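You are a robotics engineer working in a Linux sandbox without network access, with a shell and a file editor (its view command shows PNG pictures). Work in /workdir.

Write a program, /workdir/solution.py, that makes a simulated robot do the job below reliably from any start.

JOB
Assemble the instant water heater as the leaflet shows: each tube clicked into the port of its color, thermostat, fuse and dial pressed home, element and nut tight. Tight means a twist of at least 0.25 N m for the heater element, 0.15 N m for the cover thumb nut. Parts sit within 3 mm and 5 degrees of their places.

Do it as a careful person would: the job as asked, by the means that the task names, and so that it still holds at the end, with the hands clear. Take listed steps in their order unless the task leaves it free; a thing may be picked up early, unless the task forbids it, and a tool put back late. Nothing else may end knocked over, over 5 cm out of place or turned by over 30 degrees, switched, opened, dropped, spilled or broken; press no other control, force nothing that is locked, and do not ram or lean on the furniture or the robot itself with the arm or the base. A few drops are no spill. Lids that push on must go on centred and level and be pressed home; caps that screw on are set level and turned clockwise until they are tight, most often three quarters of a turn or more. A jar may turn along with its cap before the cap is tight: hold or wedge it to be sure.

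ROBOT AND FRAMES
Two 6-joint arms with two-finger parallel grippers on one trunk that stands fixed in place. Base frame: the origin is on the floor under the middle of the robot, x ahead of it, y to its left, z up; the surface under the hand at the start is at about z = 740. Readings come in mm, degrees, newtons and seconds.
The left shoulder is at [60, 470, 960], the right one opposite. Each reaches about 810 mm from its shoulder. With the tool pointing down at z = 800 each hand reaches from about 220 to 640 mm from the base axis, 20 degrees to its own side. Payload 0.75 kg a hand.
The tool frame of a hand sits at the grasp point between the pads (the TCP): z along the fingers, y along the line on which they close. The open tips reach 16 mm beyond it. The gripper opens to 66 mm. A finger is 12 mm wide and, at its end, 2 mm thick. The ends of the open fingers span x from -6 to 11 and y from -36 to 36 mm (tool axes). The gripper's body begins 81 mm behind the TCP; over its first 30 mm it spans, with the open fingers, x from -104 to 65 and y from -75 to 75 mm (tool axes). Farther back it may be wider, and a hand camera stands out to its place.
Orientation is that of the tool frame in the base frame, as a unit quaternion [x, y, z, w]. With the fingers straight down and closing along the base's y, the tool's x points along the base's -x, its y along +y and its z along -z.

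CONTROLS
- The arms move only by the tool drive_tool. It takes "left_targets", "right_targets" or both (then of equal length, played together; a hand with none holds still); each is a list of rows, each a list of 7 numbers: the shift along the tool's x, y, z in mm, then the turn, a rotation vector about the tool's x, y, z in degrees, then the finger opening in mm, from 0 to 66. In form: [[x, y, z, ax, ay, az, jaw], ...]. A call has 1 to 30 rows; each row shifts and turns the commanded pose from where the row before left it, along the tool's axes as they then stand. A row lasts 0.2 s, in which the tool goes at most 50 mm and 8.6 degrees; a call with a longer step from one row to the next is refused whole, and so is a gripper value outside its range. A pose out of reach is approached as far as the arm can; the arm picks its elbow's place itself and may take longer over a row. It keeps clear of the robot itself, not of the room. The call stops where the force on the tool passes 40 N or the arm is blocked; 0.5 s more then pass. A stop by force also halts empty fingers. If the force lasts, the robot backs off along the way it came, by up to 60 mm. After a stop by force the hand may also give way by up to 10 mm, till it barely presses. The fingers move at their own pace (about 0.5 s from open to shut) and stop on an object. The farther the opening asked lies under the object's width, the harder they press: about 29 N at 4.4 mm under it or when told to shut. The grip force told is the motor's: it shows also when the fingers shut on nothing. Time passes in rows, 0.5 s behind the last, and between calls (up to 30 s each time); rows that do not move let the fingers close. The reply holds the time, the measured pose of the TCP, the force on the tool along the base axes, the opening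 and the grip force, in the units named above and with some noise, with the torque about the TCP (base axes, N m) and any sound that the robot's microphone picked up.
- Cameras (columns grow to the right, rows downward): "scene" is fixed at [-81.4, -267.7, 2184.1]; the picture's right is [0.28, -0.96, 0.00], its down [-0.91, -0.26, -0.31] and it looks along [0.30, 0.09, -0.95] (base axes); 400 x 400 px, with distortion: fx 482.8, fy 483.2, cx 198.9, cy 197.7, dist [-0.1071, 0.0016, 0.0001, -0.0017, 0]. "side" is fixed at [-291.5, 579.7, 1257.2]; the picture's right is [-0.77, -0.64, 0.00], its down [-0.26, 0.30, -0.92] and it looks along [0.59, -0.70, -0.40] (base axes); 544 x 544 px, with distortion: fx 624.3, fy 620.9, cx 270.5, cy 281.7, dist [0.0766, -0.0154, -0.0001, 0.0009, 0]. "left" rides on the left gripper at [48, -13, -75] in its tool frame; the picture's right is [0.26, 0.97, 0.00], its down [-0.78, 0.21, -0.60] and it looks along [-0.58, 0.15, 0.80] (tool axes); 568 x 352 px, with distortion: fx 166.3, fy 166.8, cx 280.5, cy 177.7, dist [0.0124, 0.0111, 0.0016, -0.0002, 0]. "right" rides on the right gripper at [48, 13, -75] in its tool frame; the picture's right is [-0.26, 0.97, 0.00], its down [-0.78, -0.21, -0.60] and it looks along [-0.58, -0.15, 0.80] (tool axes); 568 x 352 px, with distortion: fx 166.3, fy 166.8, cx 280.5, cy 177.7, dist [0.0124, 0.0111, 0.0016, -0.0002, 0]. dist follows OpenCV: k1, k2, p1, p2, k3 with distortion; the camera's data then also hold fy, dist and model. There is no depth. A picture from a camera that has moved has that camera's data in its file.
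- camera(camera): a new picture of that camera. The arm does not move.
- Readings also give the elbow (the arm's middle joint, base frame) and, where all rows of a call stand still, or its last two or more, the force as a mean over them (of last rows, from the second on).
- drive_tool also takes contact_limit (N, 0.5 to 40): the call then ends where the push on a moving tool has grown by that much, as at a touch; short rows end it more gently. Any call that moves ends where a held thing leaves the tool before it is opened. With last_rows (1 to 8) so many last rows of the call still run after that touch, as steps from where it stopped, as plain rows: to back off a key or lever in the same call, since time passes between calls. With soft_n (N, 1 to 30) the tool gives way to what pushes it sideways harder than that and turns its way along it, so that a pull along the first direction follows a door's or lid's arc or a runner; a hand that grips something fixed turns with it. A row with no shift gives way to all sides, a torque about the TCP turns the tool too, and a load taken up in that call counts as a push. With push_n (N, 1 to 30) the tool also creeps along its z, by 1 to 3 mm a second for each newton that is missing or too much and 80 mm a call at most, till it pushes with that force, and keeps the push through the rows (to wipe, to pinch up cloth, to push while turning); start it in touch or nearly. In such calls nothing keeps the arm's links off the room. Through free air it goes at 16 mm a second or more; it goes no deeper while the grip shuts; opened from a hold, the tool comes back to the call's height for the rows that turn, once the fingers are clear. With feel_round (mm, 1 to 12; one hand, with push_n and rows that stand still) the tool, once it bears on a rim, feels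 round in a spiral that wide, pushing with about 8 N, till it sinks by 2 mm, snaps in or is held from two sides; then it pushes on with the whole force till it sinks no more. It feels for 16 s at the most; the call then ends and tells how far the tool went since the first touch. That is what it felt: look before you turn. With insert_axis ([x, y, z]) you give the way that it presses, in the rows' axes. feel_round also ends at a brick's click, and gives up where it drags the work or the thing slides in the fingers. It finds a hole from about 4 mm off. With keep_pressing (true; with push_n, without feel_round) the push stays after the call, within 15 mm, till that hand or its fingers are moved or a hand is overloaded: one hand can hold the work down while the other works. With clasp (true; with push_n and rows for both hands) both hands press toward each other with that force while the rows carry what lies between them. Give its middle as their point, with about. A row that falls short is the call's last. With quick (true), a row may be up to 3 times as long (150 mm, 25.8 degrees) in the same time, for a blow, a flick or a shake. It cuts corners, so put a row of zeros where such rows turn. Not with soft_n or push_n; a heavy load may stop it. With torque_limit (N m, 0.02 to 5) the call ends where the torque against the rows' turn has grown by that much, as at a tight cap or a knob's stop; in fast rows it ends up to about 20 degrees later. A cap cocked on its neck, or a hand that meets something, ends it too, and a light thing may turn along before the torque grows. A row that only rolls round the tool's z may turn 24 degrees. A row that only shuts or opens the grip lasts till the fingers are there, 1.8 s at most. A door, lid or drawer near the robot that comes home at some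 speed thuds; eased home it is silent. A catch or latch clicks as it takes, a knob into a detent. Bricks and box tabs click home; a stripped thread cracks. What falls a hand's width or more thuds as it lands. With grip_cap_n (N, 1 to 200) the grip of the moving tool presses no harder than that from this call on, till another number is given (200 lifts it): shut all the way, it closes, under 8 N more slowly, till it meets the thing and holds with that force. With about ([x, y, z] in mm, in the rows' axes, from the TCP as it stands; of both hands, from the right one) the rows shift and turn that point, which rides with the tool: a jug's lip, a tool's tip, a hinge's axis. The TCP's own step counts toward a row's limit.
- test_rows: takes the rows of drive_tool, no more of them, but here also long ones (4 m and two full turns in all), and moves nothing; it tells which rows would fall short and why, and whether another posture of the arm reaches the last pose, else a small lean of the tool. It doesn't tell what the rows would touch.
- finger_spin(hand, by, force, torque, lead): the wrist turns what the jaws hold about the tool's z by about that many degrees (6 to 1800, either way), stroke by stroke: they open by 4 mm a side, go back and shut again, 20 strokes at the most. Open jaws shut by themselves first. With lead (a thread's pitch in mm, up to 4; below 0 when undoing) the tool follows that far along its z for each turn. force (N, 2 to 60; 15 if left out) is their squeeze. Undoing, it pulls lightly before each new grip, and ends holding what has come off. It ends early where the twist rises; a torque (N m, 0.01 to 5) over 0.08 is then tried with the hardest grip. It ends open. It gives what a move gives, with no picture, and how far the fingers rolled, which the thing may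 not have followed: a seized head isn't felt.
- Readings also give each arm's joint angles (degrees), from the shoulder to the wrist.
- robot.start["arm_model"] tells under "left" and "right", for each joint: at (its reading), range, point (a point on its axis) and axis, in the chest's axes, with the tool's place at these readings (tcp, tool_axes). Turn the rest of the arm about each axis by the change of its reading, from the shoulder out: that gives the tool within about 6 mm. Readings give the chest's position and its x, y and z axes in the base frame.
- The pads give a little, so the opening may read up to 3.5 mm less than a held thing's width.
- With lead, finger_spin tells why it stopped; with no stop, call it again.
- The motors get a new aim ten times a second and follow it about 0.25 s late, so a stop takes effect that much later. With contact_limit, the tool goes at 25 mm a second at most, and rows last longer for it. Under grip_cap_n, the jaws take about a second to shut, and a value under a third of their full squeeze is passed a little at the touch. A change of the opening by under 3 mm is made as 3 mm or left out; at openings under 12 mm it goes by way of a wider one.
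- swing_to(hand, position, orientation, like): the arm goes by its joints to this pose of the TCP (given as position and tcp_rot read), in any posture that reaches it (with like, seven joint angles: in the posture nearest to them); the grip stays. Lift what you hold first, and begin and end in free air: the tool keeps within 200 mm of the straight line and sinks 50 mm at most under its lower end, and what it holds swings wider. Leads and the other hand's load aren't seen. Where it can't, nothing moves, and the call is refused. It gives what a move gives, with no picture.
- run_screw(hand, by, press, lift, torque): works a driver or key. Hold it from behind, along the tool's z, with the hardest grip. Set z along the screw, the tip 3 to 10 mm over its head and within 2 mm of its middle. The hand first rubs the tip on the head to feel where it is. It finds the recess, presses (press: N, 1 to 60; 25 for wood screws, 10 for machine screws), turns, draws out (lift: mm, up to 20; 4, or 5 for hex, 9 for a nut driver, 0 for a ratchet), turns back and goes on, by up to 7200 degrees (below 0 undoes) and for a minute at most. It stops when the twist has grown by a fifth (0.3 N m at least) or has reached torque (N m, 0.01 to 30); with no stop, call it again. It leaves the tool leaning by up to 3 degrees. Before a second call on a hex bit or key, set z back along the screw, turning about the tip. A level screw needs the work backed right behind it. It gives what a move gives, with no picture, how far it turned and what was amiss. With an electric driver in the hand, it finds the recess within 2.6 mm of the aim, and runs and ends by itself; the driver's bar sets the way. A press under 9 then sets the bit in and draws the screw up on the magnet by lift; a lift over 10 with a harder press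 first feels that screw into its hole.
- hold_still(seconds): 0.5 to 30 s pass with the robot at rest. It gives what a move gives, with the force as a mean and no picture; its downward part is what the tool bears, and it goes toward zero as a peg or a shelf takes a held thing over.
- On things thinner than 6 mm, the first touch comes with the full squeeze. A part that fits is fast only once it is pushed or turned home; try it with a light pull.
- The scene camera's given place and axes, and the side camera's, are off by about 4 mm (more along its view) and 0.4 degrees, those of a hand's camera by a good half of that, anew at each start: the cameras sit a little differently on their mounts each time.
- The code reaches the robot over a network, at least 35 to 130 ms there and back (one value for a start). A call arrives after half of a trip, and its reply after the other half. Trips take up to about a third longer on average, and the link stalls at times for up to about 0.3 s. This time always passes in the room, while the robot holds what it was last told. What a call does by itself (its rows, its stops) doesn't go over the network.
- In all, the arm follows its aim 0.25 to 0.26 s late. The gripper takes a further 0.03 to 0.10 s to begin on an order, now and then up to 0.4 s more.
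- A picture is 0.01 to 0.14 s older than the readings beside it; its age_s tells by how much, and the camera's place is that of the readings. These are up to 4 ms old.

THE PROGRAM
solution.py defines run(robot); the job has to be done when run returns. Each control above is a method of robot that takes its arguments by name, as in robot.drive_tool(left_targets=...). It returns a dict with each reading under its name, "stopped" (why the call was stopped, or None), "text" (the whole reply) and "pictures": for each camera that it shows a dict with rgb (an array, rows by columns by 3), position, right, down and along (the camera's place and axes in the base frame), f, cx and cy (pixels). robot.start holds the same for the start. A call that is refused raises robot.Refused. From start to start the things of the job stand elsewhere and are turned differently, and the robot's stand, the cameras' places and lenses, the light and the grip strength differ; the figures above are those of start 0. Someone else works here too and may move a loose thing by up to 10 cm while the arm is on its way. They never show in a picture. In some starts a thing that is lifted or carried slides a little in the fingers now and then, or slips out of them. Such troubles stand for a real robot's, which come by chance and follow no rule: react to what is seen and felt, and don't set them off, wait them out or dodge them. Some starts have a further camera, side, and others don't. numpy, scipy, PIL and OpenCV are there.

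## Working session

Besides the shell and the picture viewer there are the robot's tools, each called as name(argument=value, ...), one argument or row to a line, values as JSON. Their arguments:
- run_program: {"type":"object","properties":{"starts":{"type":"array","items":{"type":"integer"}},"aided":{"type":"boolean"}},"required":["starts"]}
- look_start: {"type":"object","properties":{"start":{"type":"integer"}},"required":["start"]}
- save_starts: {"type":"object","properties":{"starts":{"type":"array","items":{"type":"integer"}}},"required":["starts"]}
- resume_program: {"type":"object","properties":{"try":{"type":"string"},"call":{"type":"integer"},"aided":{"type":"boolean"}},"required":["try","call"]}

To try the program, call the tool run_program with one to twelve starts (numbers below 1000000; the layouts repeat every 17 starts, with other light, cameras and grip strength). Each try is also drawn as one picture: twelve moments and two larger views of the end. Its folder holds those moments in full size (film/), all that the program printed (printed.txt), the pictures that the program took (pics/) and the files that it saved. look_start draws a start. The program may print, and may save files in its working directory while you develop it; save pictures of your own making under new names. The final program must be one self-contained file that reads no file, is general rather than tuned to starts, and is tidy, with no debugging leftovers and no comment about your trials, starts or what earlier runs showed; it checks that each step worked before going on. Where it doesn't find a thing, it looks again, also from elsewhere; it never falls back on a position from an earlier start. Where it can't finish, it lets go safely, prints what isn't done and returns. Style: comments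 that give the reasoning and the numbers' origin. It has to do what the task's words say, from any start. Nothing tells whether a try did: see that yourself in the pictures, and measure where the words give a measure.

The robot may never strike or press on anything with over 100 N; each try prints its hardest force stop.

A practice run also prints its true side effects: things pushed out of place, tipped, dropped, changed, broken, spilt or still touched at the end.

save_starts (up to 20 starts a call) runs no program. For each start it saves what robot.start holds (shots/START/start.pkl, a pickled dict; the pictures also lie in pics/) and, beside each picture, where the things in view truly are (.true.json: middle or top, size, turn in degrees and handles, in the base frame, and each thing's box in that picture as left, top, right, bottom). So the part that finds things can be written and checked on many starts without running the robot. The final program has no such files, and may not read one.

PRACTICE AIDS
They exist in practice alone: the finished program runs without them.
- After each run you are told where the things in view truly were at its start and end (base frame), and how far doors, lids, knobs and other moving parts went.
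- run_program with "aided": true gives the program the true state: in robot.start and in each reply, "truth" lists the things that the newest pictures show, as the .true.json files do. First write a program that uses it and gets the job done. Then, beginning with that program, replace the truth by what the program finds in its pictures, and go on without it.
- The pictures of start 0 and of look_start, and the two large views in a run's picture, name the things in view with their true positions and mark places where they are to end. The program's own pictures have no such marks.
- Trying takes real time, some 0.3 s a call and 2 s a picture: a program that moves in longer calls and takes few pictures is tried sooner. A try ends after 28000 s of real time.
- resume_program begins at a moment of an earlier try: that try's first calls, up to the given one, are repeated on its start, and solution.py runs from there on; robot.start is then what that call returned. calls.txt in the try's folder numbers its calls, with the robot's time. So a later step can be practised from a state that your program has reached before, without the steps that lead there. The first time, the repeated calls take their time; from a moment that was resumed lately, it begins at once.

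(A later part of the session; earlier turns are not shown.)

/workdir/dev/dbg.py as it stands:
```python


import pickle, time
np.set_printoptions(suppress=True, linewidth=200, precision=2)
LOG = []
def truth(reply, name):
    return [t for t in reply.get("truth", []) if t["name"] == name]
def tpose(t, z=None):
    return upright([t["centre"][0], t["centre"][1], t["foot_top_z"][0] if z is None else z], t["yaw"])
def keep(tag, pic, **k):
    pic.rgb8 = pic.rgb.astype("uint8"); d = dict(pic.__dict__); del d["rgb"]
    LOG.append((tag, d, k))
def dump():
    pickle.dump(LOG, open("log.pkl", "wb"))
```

run_program(
  starts=[0,5,11],
  aided=true,
)

```text
start 0: the program crashed; ended at 10 s after 3 calls; force stops 0; side effects: none; picture: runs/006_start0/film.png
truly, at the start (base frame, mm): instant heater case middle [368.0, -94.0, 839.0], turned 16.0 degrees; heater gasket middle [275.0, 240.0, 748.0], turned -79.0 degrees; port collet middle [355.0, -264.0, 751.0], turned -90.0 degrees; port collet middle [355.0, -334.0, 751.0], turned -90.0 degrees; port collet middle [355.0, -404.0, 751.0], turned -90.0 degrees; wiring cover middle [475.0, 209.0, 768.0], turned -79.0 degrees; heater element middle [308.0, 103.0, 790.0], turned -79.0 degrees; thermostat middle [294.0, 172.0, 766.0], turned -79.0 degrees; thermal fuse middle [348.0, 254.0, 752.0], turned -79.0 degrees; cover thumb nut middle [275.0, -284.0, 750.0], turned -90.0 degrees; thermostat dial middle [275.0, -384.0, 751.0], turned -90.0 degrees; blue inlet tube middle [455.0, -264.0, 794.0], turned -90.0 degrees; white vent tube middle [455.0, -334.0, 794.0], turned -90.0 degrees; red outlet tube middle [455.0, -404.0, 794.0], turned -90.0 degrees; tube tray middle [375.0, -334.0, 757.0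], turned -90.0 degrees; heater tray middle [392.0, 192.0, 778.0], turned -79.0 degrees
truly, at the end (base frame, mm): instant heater case middle [368.0, -94.0, 839.0], turned 16.0 degrees; heater gasket middle [275.0, 240.0, 748.0], turned -79.0 degrees; port collet middle [355.0, -264.0, 751.0], turned -90.0 degrees; port collet middle [355.0, -334.0, 751.0], turned -90.0 degrees; port collet middle [355.0, -404.0, 751.0], turned -90.0 degrees; wiring cover middle [475.0, 209.0, 768.0], turned -79.0 degrees; heater element middle [308.0, 103.0, 790.0], turned -79.0 degrees; thermostat middle [294.0, 172.0, 766.0], turned -79.0 degrees; thermal fuse middle [348.0, 254.0, 752.0], turned -79.0 degrees; cover thumb nut middle [275.0, -284.0, 750.0], turned -90.0 degrees; thermostat dial middle [275.0, -384.0, 751.0], turned -90.0 degrees; blue inlet tube middle [455.0, -264.0, 794.0], turned -90.0 degrees; white vent tube middle [455.0, -334.0, 794.0], turned -90.0 degrees; red outlet tube middle [455.0, -404.0, 794.0], turned -90.0 degrees; heater tray middle [392.0, 192.0, 778.0], turned -79.0 degrees; tube tray middle [375.0, -334.0, 757.0], turned -90.0 degrees
  ]
right [50.89 28.89 58.02 -0.77 93.4   0.27] 0.93 484 [0.07 0.05 0.17 0.14 0.14 0.07] [ 4.96 -8.57 -3.31 -2.77 -0.32  4.96]
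Traceback (most recent call last):
  File "solution.py", line 525, in run
    case=survey(R,case,[(0,0,10,0,130),(70,0,0,20,110),(-70,0,0,-20,110),(0,30,40,0,110),(0,0,-100,0,100)],False)
  File "solution.py", line 516, in survey
    case=arm.calibrate(S,case,known)
  File "solution.py", line 482, in calibrate
    result = least_squares(errors, np.r_[self.offsets, self.base, np.zeros(13)], loss="soft_l1", f_scale=2)
  File "solution.py", line 480, in errors
    return np.r_[np.ravel(np.array(twists) / ([0.6] * 3 + [0.2] * 3)), values / likely]
                                                                       ~~~~~~~^~~~~~~~
ValueError: operands could not be broadcast together with shapes (22,) (19,)

start 5: the program crashed; ended at 9 s after 3 calls; force stops 0; side effects: none; picture: runs/006_start5/film.png
truly, at the start (base frame, mm): instant heater case middle [460.0, -72.0, 839.0], turned -58.0 degrees; heater gasket middle [354.0, 288.0, 748.0], turned -96.0 degrees; port collet middle [396.0, -265.0, 751.0], turned -91.0 degrees; port collet middle [394.0, -335.0, 751.0], turned -91.0 degrees; port collet middle [393.0, -404.0, 751.0], turned -91.0 degrees; wiring cover middle [501.0, 168.0, 768.0], turned 11.0 degrees; heater element middle [344.0, 148.0, 790.0], turned -96.0 degrees; thermostat middle [351.0, 218.0, 766.0], turned -96.0 degrees; thermal fuse middle [428.0, 280.0, 752.0], turned -96.0 degrees; cover thumb nut middle [316.0, -283.0, 750.0], turned -91.0 degrees; thermostat dial middle [313.0, -382.0, 751.0], turned -91.0 degrees; blue inlet tube middle [496.0, -267.0, 794.0], turned -91.0 degrees; white vent tube middle [494.0, -337.0, 794.0], turned -91.0 degrees; red outlet tube middle [492.0, -407.0, 794.0], turned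 -91.0 degrees; heater tray middle [451.0, 207.0, 778.0], turned -96.0 degrees; tube tray middle [414.0, -335.0, 757.0], turned -91.0 degrees
truly, at the end (base frame, mm): instant heater case middle [460.0, -72.0, 839.0], turned -58.0 degrees; heater gasket middle [354.0, 288.0, 748.0], turned -96.0 degrees; port collet middle [396.0, -265.0, 751.0], turned -91.0 degrees; port collet middle [394.0, -335.0, 751.0], turned -91.0 degrees; port collet middle [393.0, -404.0, 751.0], turned -91.0 degrees; wiring cover middle [501.0, 168.0, 768.0], turned 11.0 degrees; heater element middle [344.0, 148.0, 790.0], turned -96.0 degrees; thermostat middle [351.0, 218.0, 766.0], turned -96.0 degrees; thermal fuse middle [428.0, 280.0, 752.0], turned -96.0 degrees; cover thumb nut middle [316.0, -283.0, 750.0], turned -91.0 degrees; thermostat dial middle [313.0, -382.0, 751.0], turned -91.0 degrees; blue inlet tube middle [496.0, -267.0, 794.0], turned -91.0 degrees; white vent tube middle [494.0, -337.0, 794.0], turned -91.0 degrees; red outlet tube middle [492.0, -407.0, 794.0], turned -91.0 degrees; heater tray middle [451.0, 207.0, 778.0], turned -96.0 degrees; tube tray middle [414.0, -335.0, 757.0], turned -91.0 degrees
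ght [ 44.88  41.14  36.25  -0.15 102.75   0.27] 0.96 480 [0.06 0.09 0.19 0.17 0.12 0.07] [-4.3   0.1  -2.39  0.05  1.82 -2.52]
Traceback (most recent call last):
  File "solution.py", line 525, in run
    case=survey(R,case,[(0,0,10,0,130),(70,0,0,20,110),(-70,0,0,-20,110),(0,30,40,0,110),(0,0,-100,0,100)],False)
  File "solution.py", line 516, in survey
    case=arm.calibrate(S,case,known)
  File "solution.py", line 482, in calibrate
    result = least_squares(errors, np.r_[self.offsets, self.base, np.zeros(13)], loss="soft_l1", f_scale=2)
  File "solution.py", line 480, in errors
    return np.r_[np.ravel(np.array(twists) / ([0.6] * 3 + [0.2] * 3)), values / likely]
                                                                       ~~~~~~~^~~~~~~~
ValueError: operands could not be broadcast together with shapes (22,) (19,)

start 11: the program crashed; ended at 7 s after 3 calls; force stops 0; side effects: none; picture: runs/006_start11/film.png
truly, at the start (base frame, mm): instant heater case middle [438.0, -138.0, 839.0], turned 94.0 degrees; heater gasket middle [335.0, 230.0, 748.0], turned -94.0 degrees; port collet middle [421.0, -365.0, 751.0], turned -99.0 degrees; port collet middle [409.0, -434.0, 751.0], turned -99.0 degrees; port collet middle [398.0, -503.0, 751.0], turned -99.0 degrees; wiring cover middle [519.0, 146.0, 768.0], turned -94.0 degrees; heater element middle [329.0, 90.0, 790.0], turned -94.0 degrees; thermostat middle [334.0, 160.0, 766.0], turned -94.0 degrees; thermal fuse middle [409.0, 224.0, 752.0], turned -94.0 degrees; cover thumb nut middle [338.0, -372.0, 750.0], turned -99.0 degrees; thermostat dial middle [322.0, -470.0, 751.0], turned -99.0 degrees; blue inlet tube middle [519.0, -381.0, 794.0], turned -99.0 degrees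; white vent tube middle [508.0, -450.0, 794.0], turned -99.0 degrees; red outlet tube middle [497.0, -519.0, 794.0], turned -99.0 degrees; tube tray middle [429.0, -437.0, 757.0], turned -99.0 degrees; heater tray middle [434.0, 152.0, 778.0], turned -94.0 degrees
truly, at the end (base frame, mm): instant heater case middle [438.0, -138.0, 839.0], turned 94.0 degrees; heater gasket middle [335.0, 230.0, 748.0], turned -94.0 degrees; port collet middle [421.0, -365.0, 751.0], turned -99.0 degrees; port collet middle [409.0, -434.0, 751.0], turned -99.0 degrees; port collet middle [398.0, -503.0, 751.0], turned -99.0 degrees; wiring cover middle [519.0, 146.0, 768.0], turned -94.0 degrees; heater element middle [329.0, 90.0, 790.0], turned -94.0 degrees; thermostat middle [334.0, 160.0, 766.0], turned -94.0 degrees; thermal fuse middle [409.0, 224.0, 752.0], turned -94.0 degrees; cover thumb nut middle [338.0, -372.0, 750.0], turned -99.0 degrees; thermostat dial middle [322.0, -470.0, 751.0], turned -99.0 degrees; blue inlet tube middle [519.0, -381.0, 794.0], turned -99.0 degrees; white vent tube middle [508.0, -450.0, 794.0], turned -99.0 degrees; red outlet tube middle [497.0, -519.0, 794.0], turned -99.0 degrees; heater tray middle [434.0, 152.0, 778.0], turned -94.0 degrees; tube tray middle [429.0, -437.0, 757.0], turned -99.0 degrees
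ght [41.19 33.82 49.78 -0.17 97.05  0.04] 0.79 439 [0.06 0.06 0.16 0.17 0.12 0.06] [-10.46  -1.99  -2.28  -0.12   2.95  -1.07]
Traceback (most recent call last):
  File "solution.py", line 525, in run
    case=survey(R,case,[(0,0,10,0,130),(70,0,0,20,110),(-70,0,0,-20,110),(0,30,40,0,110),(0,0,-100,0,100)],False)
  File "solution.py", line 516, in survey
    case=arm.calibrate(S,case,known)
  File "solution.py", line 482, in calibrate
    result = least_squares(errors, np.r_[self.offsets, self.base, np.zeros(13)], loss="soft_l1", f_scale=2)
  File "solution.py", line 480, in errors
    return np.r_[np.ravel(np.array(twists) / ([0.6] * 3 + [0.2] * 3)), values / likely]
                                                                       ~~~~~~~^~~~~~~~
ValueError: operands could not be broadcast together with shapes (22,) (19,)
```

```bash
cd /workdir; for d in $(ls -d runs/* | tail -3); do echo $d; cat $d/printed.txt; done
```

```text
runs/006_start0
11.215128260251014 [np.float64(305.801798555862), np.float64(300.0970009846816), np.float64(199.73705214606528)] [ 5.16 -7.56 94.25 -0.13 94.47  5.15] [5.1, -7.6, 0.0, 94.3, -0.1, 94.4, 5.1] [-63.8   41.98  26.46  -0.   112.84 -63.46] [63.8, 42.0, 0.0, 26.4, 0.1, 112.9, 63.5]
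fingers True [ 3.    0.05 -2.86  0.    0.    0.  ]
right [50.89 28.89 58.02 -0.77 93.4   0.27] 0.93 484 [0.07 0.05 0.17 0.14 0.14 0.07] [ 4.96 -8.57 -3.31 -2.77 -0.32  4.96]
Traceback (most recent call last):
  File "solution.py", line 525, in run
    case=survey(R,case,[(0,0,10,0,130),(70,0,0,20,110),(-70,0,0,-20,110),(0,30,40,0,110),(0,0,-100,0,100)],False)
  File "solution.py", line 516, in survey
    case=arm.calibrate(S,case,known)
  File "solution.py", line 482, in calibrate
    result = least_squares(errors, np.r_[self.offsets, self.base, np.zeros(13)], loss="soft_l1", f_scale=2)
  File "solution.py", line 480, in errors
    return np.r_[np.ravel(np.array(twists) / ([0.6] * 3 + [0.2] * 3)), values / likely]
                                                                       ~~~~~~~^~~~~~~~
ValueError: operands could not be broadcast together with shapes (22,) (19,) 
runs/006_start11
11.2270228243375 [np.float64(305.83592006172194), np.float64(299.96964846464044), np.float64(199.7296923344148)] [ 20.5  -28.58 117.84  -0.    91.72  20.39] [20.6, -28.6, 0.0, 117.8, -0.1, 91.8, 20.5] [ 0.15 -3.94 96.72  0.   88.25  0.15] [-0.2, -3.9, 0.0, 96.6, 0.0, 88.4, -0.2]
fingers True [ 0.88  0.46  2.85 -0.    0.    0.  ]
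right [41.19 33.82 49.78 -0.17 97.05  0.04] 0.79 439 [0.06 0.06 0.16 0.17 0.12 0.06] [-10.46  -1.99  -2.28  -0.12   2.95  -1.07]
Traceback (most recent call last):
  File "solution.py", line 525, in run
    case=survey(R,case,[(0,0,10,0,130),(70,0,0,20,110),(-70,0,0,-20,110),(0,30,40,0,110),(0,0,-100,0,100)],False)
  File "solution.py", line 516, in survey
    case=arm.calibrate(S,case,known)
  File "solution.py", line 482, in calibrate
    result = least_squares(errors, np.r_[self.offsets, self.base, np.zeros(13)], loss="soft_l1", f_scale=2)
  File "solution.py", line 480, in errors
    return np.r_[np.ravel(np.array(twists) / ([0.6] * 3 + [0.2] * 3)), values / likely]
                                                                       ~~~~~~~^~~~~~~~
ValueError: operands could not be broadcast together with shapes (22,) (19,) 
runs/006_start5
11.22087533844151 [np.float64(305.88903216689545), np.float64(299.9980833272106), np.float64(199.82902692051525)] [ 37.56  -4.88  85.48  -0.03 100.29  37.89] [37.6, -4.9, 0.0, 85.5, 0.0, 100.4, 37.9] [-63.95  37.34  43.25  -0.01 100.69 -63.72] [63.9, 37.4, 0.0, 43.2, 0.0, 100.7, 63.6]
fingers True [-0.17  0.93  1.55 -0.    0.   -0.  ]
right [ 44.88  41.14  36.25  -0.15 102.75   0.27] 0.96 480 [0.06 0.09 0.19 0.17 0.12 0.07] [-4.3   0.1  -2.39  0.05  1.82 -2.52]
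Traceback (most recent call last):
  File "solution.py", line 525, in run
    case=survey(R,case,[(0,0,10,0,130),(70,0,0,20,110),(-70,0,0,-20,110),(0,30,40,0,110),(0,0,-100,0,100)],False)
  File "solution.py", line 516, in survey
    case=arm.calibrate(S,case,known)
  File "solution.py", line 482, in calibrate
    result = least_squares(errors, np.r_[self.offsets, self.base, np.zeros(13)], loss="soft_l1", f_scale=2)
  File "solution.py", line 480, in errors
    return np.r_[np.ravel(np.array(twists) / ([0.6] * 3 + [0.2] * 3)), values / likely]
                                                                       ~~~~~~~^~~~~~~~
ValueError: operands could not be broadcast together with shapes (22,) (19,) 
```

```bash
cd /workdir && ls -la . src dev runs && cat dev/mk.sh && cat src/a_geom.py src/b_parts.py
```

```text
.:
total 68
drwxr-xr-x 10 agent agent  4096 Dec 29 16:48 .
drwxr-xr-x 22 root  root   4096 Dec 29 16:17 ..
drwxr-xr-x  2 agent agent  4096 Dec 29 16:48 __pycache__
drwxr-xr-x  2 agent agent  4096 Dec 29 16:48 dev
drwxr-xr-x  2 agent agent  4096 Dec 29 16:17 pics
drwxr-xr-x  9 agent agent  4096 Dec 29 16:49 runs
drwxr-xr-x 19 agent agent  4096 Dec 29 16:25 shots
-rw-r--r--  1 agent agent 25321 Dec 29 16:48 solution.py
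drwxr-xr-x  2 agent agent  4096 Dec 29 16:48 src
drwxr-xr-x  3 agent agent  4096 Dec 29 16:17 start0
drwxr-xr-x  2 agent agent  4096 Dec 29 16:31 v

dev:
total 107896
drwxr-xr-x  2 agent agent      4096 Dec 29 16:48 .
drwxr-xr-x 10 agent agent      4096 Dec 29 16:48 ..
-rw-r--r--  1 agent agent       641 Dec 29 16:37 an1.py
-rw-r--r--  1 agent agent      1135 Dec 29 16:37 an2.py
-rw-r--r--  1 agent agent      1620 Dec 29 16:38 an3.py
-rw-r--r--  1 agent agent      3238 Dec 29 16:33 ba_case.py
-rw-r--r--  1 agent agent 110390728 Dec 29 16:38 case_ba.pkl
-rw-r--r--  1 agent agent     22317 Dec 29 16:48 core.py
-rw-r--r--  1 agent agent       497 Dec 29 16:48 dbg.py
-rw-r--r--  1 agent agent      2507 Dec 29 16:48 exp.py
-rw-r--r--  1 agent agent      2950 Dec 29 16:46 fing.py
-rw-r--r--  1 agent agent      7080 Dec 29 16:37 fit0.py
-rw-r--r--  1 agent agent       907 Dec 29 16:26 geo.py
-rw-r--r--  1 agent agent      1113 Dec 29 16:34 kin0.py
-rw-r--r--  1 agent agent       970 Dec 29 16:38 lay.py
-rw-r--r--  1 agent agent      1765 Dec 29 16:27 lib0.py
-rwxr-xr-x  1 agent agent       224 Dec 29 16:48 mk.sh
-rw-r--r--  1 agent agent       615 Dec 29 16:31 sheet.py

runs:
total 36
drwxr-xr-x  9 agent agent 4096 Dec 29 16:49 .
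drwxr-xr-x 10 agent agent 4096 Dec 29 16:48 ..
drwxr-xr-x  4 agent agent 4096 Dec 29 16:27 002_start0
drwxr-xr-x  4 agent agent 4096 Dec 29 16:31 003_start0
drwxr-xr-x  4 agent agent 4096 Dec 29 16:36 004_start0
drwxr-xr-x  4 agent agent 4096 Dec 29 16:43 005_start0
drwxr-xr-x  4 agent agent 4096 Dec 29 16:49 006_start0
drwxr-xr-x  4 agent agent 4096 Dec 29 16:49 006_start11
drwxr-xr-x  4 agent agent 4096 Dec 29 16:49 006_start5

src:
total 40
drwxr-xr-x  2 agent agent  4096 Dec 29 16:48 .
drwxr-xr-x 10 agent agent  4096 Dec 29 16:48 ..
-rw-r--r--  1 agent agent  6086 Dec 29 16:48 a_geom.py
-rw-r--r--  1 agent agent   469 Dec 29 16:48 b_parts.py
-rw-r--r--  1 agent agent  5728 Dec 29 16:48 c_see.py
-rw-r--r--  1 agent agent 10034 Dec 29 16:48 d_arm.py
#!/bin/bash
cd /workdir
if [ "$1" = final ]; then cat src/[a-z]_*.py > solution.py; else cat src/[a-z]_*.py dev/dbg.py dev/${1:-exp}.py > solution.py; fi
python3 -m py_compile solution.py && cat src/[a-z]_*.py > dev/core.py
import itertools

import cv2
import numpy as np
from scipy.optimize import least_squares
from scipy.spatial import ConvexHull
from scipy.spatial.transform import Rotation


class Trouble(Exception):
    """A step did not work; the text says what was seen or felt."""


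# ---------------------------------------------------------------- poses
# Poses are 4 x 4 matrices in mm; angles are in degrees throughout.

def pose(axes=np.eye(3), origin=(0, 0, 0)):
    matrix = np.eye(4)
    matrix[:3, :3], matrix[:3, 3] = axes, origin
    return matrix


def inverse(matrix):
    return pose(matrix[:3, :3].T, -matrix[:3, :3].T @ matrix[:3, 3])


def carry(matrix, points):
    return np.asarray(points, float) @ matrix[:3, :3].T + matrix[:3, 3]


def about_y(angle):
    c, s = np.cos(np.radians(angle)), np.sin(np.radians(angle))
    return np.array([[c, 0, s], [0, 1, 0], [-s, 0, c]])


def about_z(angle):
    c, s = np.cos(np.radians(angle)), np.sin(np.radians(angle))
    return np.array([[c, -s, 0], [s, c, 0], [0, 0, 1]])


def upright(origin, yaw=0):
    return pose(about_z(yaw), origin)


def shifted(matrix, x=0, y=0, z=0):
    return pose(matrix[:3, :3], matrix[:3, 3] + [x, y, z])


def from_twist(twist):
    """The pose of a shift and a rotation vector."""
    return pose(cv2.Rodrigues(np.radians(np.array(twist[3:], float)))[0], twist[:3])


def to_twist(matrix):
    return np.r_[matrix[:3, 3], Rotation.from_matrix(matrix[:3, :3]).as_rotvec(degrees=True)]


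def heading(vector):
    return np.degrees(np.arctan2(vector[1], vector[0]))


def wrapped(angle, period=360):
    return (angle + period / 2) % period - period / 2


def tool_axes(yaw, lean=0):
    """Fingers down with the camera on the side opposite to `yaw`; `lean` swings the
    fingertips toward `yaw`. The closing line stays level, so a held part stays upright."""
    return about_z(yaw) @ about_y(180 - lean)


# ---------------------------------------------------------------- shapes

def ring(radius, z, x=0, y=0, count=None, start=0):
    """Points round a level circle, about 2 mm apart unless a count is given."""
    count = count or int(np.clip(np.pi * radius, 16, 48))
    angles = np.radians(start + np.arange(count) * 360 / count)
    return np.c_[x + radius * np.cos(angles), y + radius * np.sin(angles), np.full(count, z)]


def rectangle(length, width, z, x=0, y=0):
    return np.array([[x + a * length / 2, y + b * width / 2, z] for a, b in ((1, 1), (-1, 1), (-1, -1), (1, -1))])


def segment(start, end, spacing=2.0):
    """Points and directions along a straight edge, clear of its corners."""
    start, way = np.array(start, float), np.subtract(end, start)
    length = np.linalg.norm(way)
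    count = int(np.clip(length / spacing, 2, 40))
    shares = (np.arange(count) + 1) / (count + 1)
    return np.c_[start + shares[:, None] * way, np.tile(way / length, (count, 1))]


def solid(points):
    """The convex hull of points as planes (normal, offset); inside is negative."""
    return np.unique(ConvexHull(points).equations.round(6), axis=0)


def placed(solids, matrix):
    return [planes @ inverse(matrix) for planes in solids]


def screened(points, eye, solids, margin):
    """Which points have one of the solids, grown by `margin`, between them and the eye."""
    hidden = np.zeros(len(points), bool)
    for planes in solids:
        height = points @ planes[:, :3].T + planes[:, 3] - margin
        slope = (eye - points) @ planes[:, :3].T
        crossing = -height / np.where(np.abs(slope) < 1e-9, 1e-9, slope)
        enters = np.where(slope < 0, crossing, 0).max(1)
        leaves = np.where(slope >= 0, crossing, 1).min(1)
        hidden |= np.maximum(enters, 0) < np.minimum(leaves, 1)
    return hidden


class Shape:
    """A thing's edges (to measure it), solids (what it hides) and colours (to find it)."""

    def __init__(self):
        self.edges = np.zeros((0, 6))
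        self.drums, self.solids, self.patches = [], [], []

    def circle(self, radius, z, x=0, y=0):
        points = ring(radius, z, x, y)
        tangents = np.cross([0, 0, 1], points - [x, y, z]) / radius
        self.edges = np.r_[self.edges, np.c_[points, tangents]]
        return self

    def polygon(self, corners):
        sides = [segment(a, b) for a, b in zip(corners, np.roll(corners, -1, 0))]
        self.edges = np.vstack([self.edges] + sides)
        return self

    def drum(self, radius, foot, top, x=0, y=0, rims=(True, True)):
        """An upright cylinder; `rims` tells whether its foot and its top show as edges."""
        for z in itertools.compress((foot, top), rims):
            self.circle(radius, z, x, y)
        self.drums.append((radius, foot, top, x, y))
        self.solids.append(solid(np.r_[ring(radius, foot, x, y, 20), ring(radius, top, x, y, 20)]))
        return self

    def prism(self, corners, foot, with_foot=True):
        below = corners * [1, 1, 0] + [0, 0, foot]
        self.polygon(corners)
        if with_foot:
            self.polygon(below)
            self.edges = np.vstack([self.edges] + [segment(a, b) for a, b in zip(corners, below)])
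        self.solids.append(solid(np.r_[corners, below]))
        return self

    def patch(self, colour, points, present=True):
        """Points that have this colour, or (just outside the thing) that have not."""
        self.patches.append((colour, np.array(points, float), present))
        return self

    def outline(self, eye):
        """The edge points, with their directions, that the thing shows to this eye."""
        edges = [self.edges]
        for radius, foot, top, x, y in self.drums:
            towards = eye[:2] - [x, y]
            if np.hypot(*towards) > 2 * radius and top - foot > 4:
                spread = np.degrees(np.arccos(radius / np.hypot(*towards)))
                for side in (-spread, spread):
                    low = ring(radius, foot, x, y, 1, heading(towards) + side)[0]
                    edges.append(segment(low, low + [0, 0, top - foot]))
        edges = np.vstack(edges)
        return edges[~screened(edges[:, :3], eye, self.solids, -0.15)]


# ---------------------------------------------------------------- the things
PORTS = {"blue": (-55, 48), "white": (0, 48), "red": (55, 48)}
HOLE, STUD = (-46.9, -19.4), (6, -20)


def case_shape():
    shape = Shape().polygon(rectangle(172, 132, 0)).circle(13.3, 0, *HOLE)
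    shape.drum(3.95, 0, 47, *STUD, rims=(False, False)).circle(3.1, 57.1, *STUD)
    for x, y in PORTS.values():
        shape.drum(12, 0, 11.7, x, y).circle(6.55, 11.7, x, y)
    return shape
```

```bash
cd /workdir && cat src/c_see.py src/d_arm.py
```

```text
# ---------------------------------------------------------------- seeing

class Picture:
    """A picture with its lens, its camera's pose and the solids that stand in the view."""

    def __init__(self, data):
        self.rgb = data["rgb"].astype(np.float32)
        self.focal = np.array([data["f"], data.get("fy", data["f"])])
        self.centre = np.array([data["cx"], data["cy"]])
        self.dist = np.array(data.get("dist", np.zeros(5)), float)
        axes = np.array([data["right"], data["down"], data["along"]]).T
        self.camera = pose(Rotation.from_matrix(axes).as_matrix(), data["position"])
        self.joints = self.tool = None
        self.screens = []

    def pixels(self, points):
        """Where points (base frame) show, by OpenCV's lens model."""
        local = carry(inverse(self.camera), points)
        depth = np.maximum(local[..., 2], 1)
        x, y = np.clip(local[..., 0] / depth, -3, 3), np.clip(local[..., 1] / depth, -3, 3)
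        k1, k2, p1, p2, k3 = self.dist
        r2 = x * x + y * y
        gain = 1 + r2 * (k1 + r2 * (k2 + r2 * k3))
        bent = [x * gain + 2 * p1 * x * y + p2 * (r2 + 2 * x * x), y * gain + p1 * (r2 + 2 * y * y) + 2 * p2 * x * y]
        return np.stack(bent, -1) * self.focal + self.centre

    def shows(self, points, screens=()):
        pixels = self.pixels(points)
        inside = ((pixels > 4) & (pixels < np.array(self.rgb.shape[1::-1]) - 5)).all(1)
        inside[inside] = ~screened(points[inside], self.camera[:3, 3], [*self.screens, *screens], 1.2)
        return inside

    def edges_near(self, pixels, normals, span):
        """For each pixel, the offset along its normal to the best colour step within `span`,
        and that step's strength. Near steps are preferred to strong ones farther off."""
        offsets = np.arange(-span - 1, span + 1.01, 0.5)
        along = normals[:, ::-1] * [-1, 1]
        grid = pixels[:, None] + offsets[:, None] * normals[:, None]
        profile = 0
        for aside in (-0.7, 0, 0.7):
            spots = (grid + aside * along[:, None]).astype(np.float32)
            profile += cv2.remap(self.rgb, spots, None, cv2.INTER_CUBIC, borderMode=cv2.BORDER_REPLICATE) / 3
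        steps = np.linalg.norm(profile[:, 2:] - profile[:, :-2], axis=2)
        before, middle, after = steps[:, :-2], steps[:, 1:-1], steps[:, 2:]
        peaks = middle * (middle >= before) * (middle > after)
        best = (np.sqrt(peaks) * np.exp(-(offsets[2:-2] / span) ** 2)).argmax(1)
        at = np.arange(len(best)), best
        fine = (before[at] - after[at]) / (before[at] - 2 * middle[at] + after[at] - 1e-6) / 4
        return offsets[2:-2][best] + np.clip(fine, -0.5, 0.5), peaks[at]


class Match:
    """A measured pose: `count` edge points were in view, the share `support` lay on edges."""

    def __init__(self, place, support, count, spread):
        self.place, self.support, self.count, self.spread = place, support, count, spread


FAINTEST_EDGE = 8      # grey levels a pixel; the cameras' grain reaches about half of that


def measure(shape, guess, sigma, pictures, spans=(4, 3, 2, 1.5), screens=(), start=np.zeros(6)):
    """Move the shape till its edges lie on those in the pictures.

    `sigma` is how far it may be from `guess` (mm and degrees, in its own axes). Each pass
    looks `span` pixels to both sides of the drawn edges and takes robust Gauss-Newton steps.
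    """
    twist = np.array(start, float)
    prior = np.diag(1 / np.maximum(sigma, 1e-3) ** 2)
    for span in spans:
        place, found, count = guess @ from_twist(twist), [], 0
        for picture in pictures:
            edges = shape.outline(carry(inverse(place), picture.camera[:3, 3]))
            edges = edges[picture.shows(carry(place, edges[:, :3]), screens)]
            if len(edges):
                pixels = picture.pixels(carry(place, edges[:, :3]))
                along = picture.pixels(carry(place, edges[:, :3] + 0.1 * edges[:, 3:])) - pixels
                normals = along[:, ::-1] * [-1, 1] / (np.linalg.norm(along, axis=1)[:, None] + 1e-9)
                offset, strength = picture.edges_near(pixels, normals, span)
                keep = strength > FAINTEST_EDGE
                found.append((picture, edges[keep, :3], (pixels + offset[:, None] * normals)[keep], normals[keep]))
                count += len(edges)
        if count < 12:
            return Match(guess, 0, count, np.array(sigma, float))

        def misses(trial):
            moved = guess @ from_twist(trial)
            return np.concatenate([((picture.pixels(carry(moved, points)) - seen) * normals).sum(1)
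                                   for picture, points, seen, normals in found])

        miss = misses(twist)
        slopes = np.array([misses(twist + step) - miss for step in 0.01 * np.eye(6)]).T / 0.01
        for _ in range(4):
            # Neighbouring points err alike, so each counts as good to 0.7 px only.
            weight = 1 / (1 + (4 * miss / span) ** 2) / 0.7 ** 2
            information = slopes.T @ (weight[:, None] * slopes) + prior
            step = np.linalg.solve(information, slopes.T @ (weight * miss) + prior @ twist)
            twist, miss = twist - step, miss - slopes @ step
    spread = np.sqrt(np.diag(np.linalg.inv(information)))
    return Match(guess @ from_twist(twist), np.sum(np.abs(miss) < 0.7) / count, count, spread)


def measure_widely(shape, guess, sigma, pictures, starts, spans=(4, 3, 2, 1.5), screens=()):
    """The best supported of several measurements that begin at different twists."""
    matches = [measure(shape, guess, sigma, pictures, spans, screens, start) for start in starts]
    return max(matches, key=lambda match: match.support * np.sqrt(match.count))


# ---------------------------------------------------------------- the arms

# The fingers as a hand's camera shows them (tool axes; y from the pad outward): the tip's
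# two corners and the edges that run back from them, then the hulls of tip and root.
TIP_Z, TIP_FRONT, TIP_BACK = 16.0, 8.9, -1.3
FINGER_EDGES = [((TIP_FRONT, 0, TIP_Z), (TIP_BACK, 0, 15.8)),
                ((TIP_BACK, 0, 15.8), (-11.6, 2.8, -14.7)),
                ((TIP_FRONT, 0.6, TIP_Z), (12.3, 7.4, 0.3))]
FINGER_HULLS = [[(TIP_FRONT, 0, TIP_Z), (TIP_FRONT, 0.7, TIP_Z), (TIP_BACK, 0, TIP_Z), (TIP_BACK, 0.7, TIP_Z),
                 (19, 5, -39), (21, 25, -40), (-27, 7, -59), (-27, 32, -59)],
                [(19, 5, -39), (27, 7, -47), (32, 7, -55), (19, 29, -39), (27, 29, -47), (32, 29, -55),
                 (-27, 7, -59), (-27, 36, -59), (20, 7, -72), (20, 36, -72)]]
OPEN = 66

# Half the band, joint by joint, in which friction holds a joint still while its aim moves,
# and how far an aim leads its joint at rest, from slow moves to and fro.
FRICTION = np.array([0.35, 0.8, 0.6, 0.22, 0.22, 0.18])
SAG = np.array([0, -0.9, 0.5, 0, -0.4, 0])


def finger_points(points, opening, side):
    return (np.array(points, float) + [0, opening / 2, 0]) * [1, side, 1]


class Arm:
    """One arm. Goals are true poses of the tool: `offsets` and `base` turn readings into them.

    The joints run from the shoulder out: waist, shoulder, elbow, forearm roll, wrist, tool roll.
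    """

    def __init__(self, robot, side):
        self.robot, self.side = robot, side
        model = robot.start["arm_model"][side]
        points = np.array(model["point"])
        self.shoulder = points[1] + robot.start["chest position"]
        upper = points[3] - points[1]
        self.lengths = [np.linalg.norm(v) for v in (upper, points[5] - points[3], model["tcp"] - points[5])]
        # The upper arm is cranked: it leans this much when the shoulder reads zero.
        outward = (points[5] - points[1])[:2] / np.linalg.norm((points[5] - points[1])[:2])
        self.crank = np.degrees(np.arctan2(upper[:2] @ outward, upper[2])) - model["at"][1]
        self.limits = np.delete(model["range"], 2, 0)
        self.offsets, self.base = np.zeros(6), np.zeros(3)
        self.lead, self.jaw, self.heard = SAG.copy(), OPEN, []
        self.note(robot.start)
        self.aim = self.joints.copy()
        self.mount = self.read_mount = inverse(self.forward(self.joints)) @ Picture(robot.start["pictures"][side]).camera

    # ---- kinematics

    def forward(self, joints):
        waist = about_z(joints[0])
        forearm = waist @ about_y(joints[1] + joints[2])
        axes = forearm @ about_z(joints[3]) @ about_y(joints[4]) @ about_z(joints[5])
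        links = np.array([(waist @ about_y(joints[1] + self.crank))[:, 2], forearm[:, 2], axes[:, 2]])
        return pose(axes, self.shoulder + self.lengths @ links)

    def backward(self, tool):
        """The joints (elbow up, wrist bent down) for a pose; the arm straightens toward one too far."""
        upper, fore, hand = self.lengths
        wrist = tool[:3, 3] - hand * tool[:3, 2] - self.shoulder
        reach = min(np.linalg.norm(wrist), upper + fore)
        bend = np.arccos(np.clip((reach ** 2 - upper ** 2 - fore ** 2) / (2 * upper * fore), -1, 1))
        rise = np.arctan2(np.hypot(*wrist[:2]), wrist[2]) - np.arctan2(fore * np.sin(bend), upper + fore * np.cos(bend))
        rest = (about_z(heading(wrist)) @ about_y(np.degrees(rise + bend))).T @ tool[:3, :3]
        return np.array([heading(wrist), np.degrees(rise) - self.crank, np.degrees(bend) + self.crank,
                         heading(rest[:, 2]), np.degrees(np.arccos(np.clip(rest[2, 2], -1, 1))),
                         heading(rest[2] * [-1, 1, 0])])

    def true_pose(self, joints):
        return shifted(self.forward(joints + self.offsets), *self.base)

    def joints_for(self, tool):
        return self.backward(shifted(tool, *-self.base)) - self.offsets

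    def reaches(self, tool, bend=24):
        """Whether the pose leaves the joints room, and the elbow `bend` short of straight."""
        joints = self.joints_for(tool)
        room = np.minimum(joints - self.limits[:, 0], self.limits[:, 1] - joints)
        return room.min() > 5 and joints[2] - self.crank > bend and joints[4] > 12

    def jacobian(self, joints, point=(0, 0, 0)):
        """How a point of the tool moves (mm) for a degree of each joint."""
        here = carry(self.true_pose(joints), point)
        return np.array([carry(self.true_pose(joints + step), point) - here for step in 0.01 * np.eye(6)]).T / 0.01

    @property
    def tool(self):
        return self.true_pose(self.joints)

    # ---- moving

    def note(self, reply):
        self.reply = reply
        axes = Rotation.from_quat(reply[self.side + "_tcp_rot"]).as_matrix()
        self.joints = self.backward(pose(axes, reply[self.side + "_position"]))
        self.opening = reply[self.side + "_grip_width"]

    def send(self, aims, **options):
        """Play one row to each of these joint aims."""
        poses = [self.forward(joints) for joints in [self.aim, *aims]]
        rows = [[*to_twist(inverse(a) @ b).tolist(), float(self.jaw)] for a, b in zip(poses, poses[1:])]
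        for first in range(0, len(rows), 30):
            self.note(self.robot.drive_tool(**{self.side + "_targets": rows[first:first + 30]}, **options))
            if self.reply["stopped"] or "out of reach" in self.reply["text"]:
                self.aim = self.joints + self.lead
                return False
        self.aim = np.array(aims[-1])
        return True

    def line(self, start, goal, pace):
        """Joint angles, one a row, that take the TCP straight to the goal, easing in and out."""
        origin, end = self.true_pose(start)[:3, 3], self.joints_for(goal)
        turn = np.abs(end - start)
        # A row may turn 8.6 degrees; the eased profile peaks at 1.5 times its mean.
        rows = int(1.5 * max(np.linalg.norm(goal[:3, 3] - origin) / pace, turn[[0, 3, 5]].sum() / 7, turn[4] / 7)) + 2
        shares = np.arange(1, rows + 1) / rows
        return [self.joints_for(pose(self.true_pose(start + s * (end - start))[:3, :3], origin + s * (goal[:3, 3] - origin)))
                for s in shares ** 2 * (3 - 2 * shares)]

    def move(self, *goals, pace=35, settle=False):
        """Go through the goals in straight lines, at up to `pace` mm a row.

        Each aim leads its joint by the friction band, so that all joints start together.
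        """
        path = [self.joints]
        for goal in goals:
            path += self.line(path[-1], goal, pace)
        aims = [b + self.lead + FRICTION * np.clip((b - a) / 0.1, -1, 1) for a, b in zip(path, path[1:])]
        aims = aims + (self.shaking(path[-1] + self.lead) if settle else [])
        done = self.send(aims)
        if done and settle:
            self.lead = self.aim - self.joints
        return done

    @staticmethod
    def shaking(aim, joints=(1, 1, -1, 1, -1, 1), rows=16):
        """Aims that swing about `aim` ever less: the joints end in the middle of their friction bands."""
        return [aim + FRICTION * joints * size * (-1) ** row for row, size in enumerate(np.linspace(2.4, 0.7, rows))] + [aim]

    def grip(self, opening, **options):
        self.jaw = opening
        self.send([self.aim] * 2, **options)

    # ---- looking

    def look(self):
        picture = Picture(self.robot.camera(camera=self.side)["pictures"][self.side])
        # The camera's pose is given with more digits than the tool's.
        self.joints = picture.joints = self.backward(picture.camera @ inverse(self.read_mount))
        picture.opening = self.opening
        return self.corrected(picture)

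    def corrected(self, picture):
        picture.tool = self.true_pose(picture.joints)
        picture.camera = picture.tool @ self.mount
        hulls = [solid(finger_points(hull, picture.opening, side)) for hull in FINGER_HULLS for side in (1, -1)]
        picture.screens = placed(hulls, picture.tool)
        return picture

    def find_fingers(self, picture):
        """Set the camera's place on the hand by where the open fingertips show."""
        tips = Shape()
        tips.edges = np.vstack([segment(*finger_points(edge, picture.opening, side), spacing=1)
                                for edge in FINGER_EDGES for side in (1, -1)])
        picture.screens = []
        starts = [(x, y, 0, 0, 0, 0) for x in (-4, 0, 4) for y in (-3, 0, 3)]
        match = measure_widely(tips, picture.tool, (4, 4, 4, 0, 0, 0), [picture], starts, (6, 4, 3, 2, 1.5))
        if match.support > 0.7:
            self.mount = inverse(match.place) @ picture.camera
        self.corrected(picture)
        return match.support > 0.7

    def calibrate(self, sightings, landmark, known):
        """Fit joint offsets and the camera's seat so that all (picture, pose seen) of one
        upright thing agree. Returns that thing's pose, which stays as it is if `known`."""
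        seen = [(picture.joints, inverse(picture.camera) @ place) for picture, place in sightings]
        mount = self.mount

        def adopt(values):
            self.offsets, self.base, self.mount = values[:6], values[6:9], mount @ from_twist(values[9:15])
            return landmark @ upright(values[15:18], values[18])

        # What is likely beforehand: the wrist is off by degrees, the strong joints by less;
        # the fingertips fix the camera's place to 0.3 mm and the task gives its turn.
        likely = np.r_[0.7, 0.7, 0.7, 3, 3, 4, [3] * 3, [0.3] * 3, [0.3] * 3, [0.01 if known else 30] * 4]

        def errors(values):
            thing = adopt(values)
            twists = [to_twist(inverse(thing) @ self.true_pose(joints) @ self.mount @ place) for joints, place in seen]
            return np.r_[np.ravel(np.array(twists) / ([0.6] * 3 + [0.2] * 3)), values / likely]

        result = least_squares(errors, np.r_[self.offsets, self.base, np.zeros(13)], loss="soft_l1", f_scale=2)
        return adopt(result.x)
```

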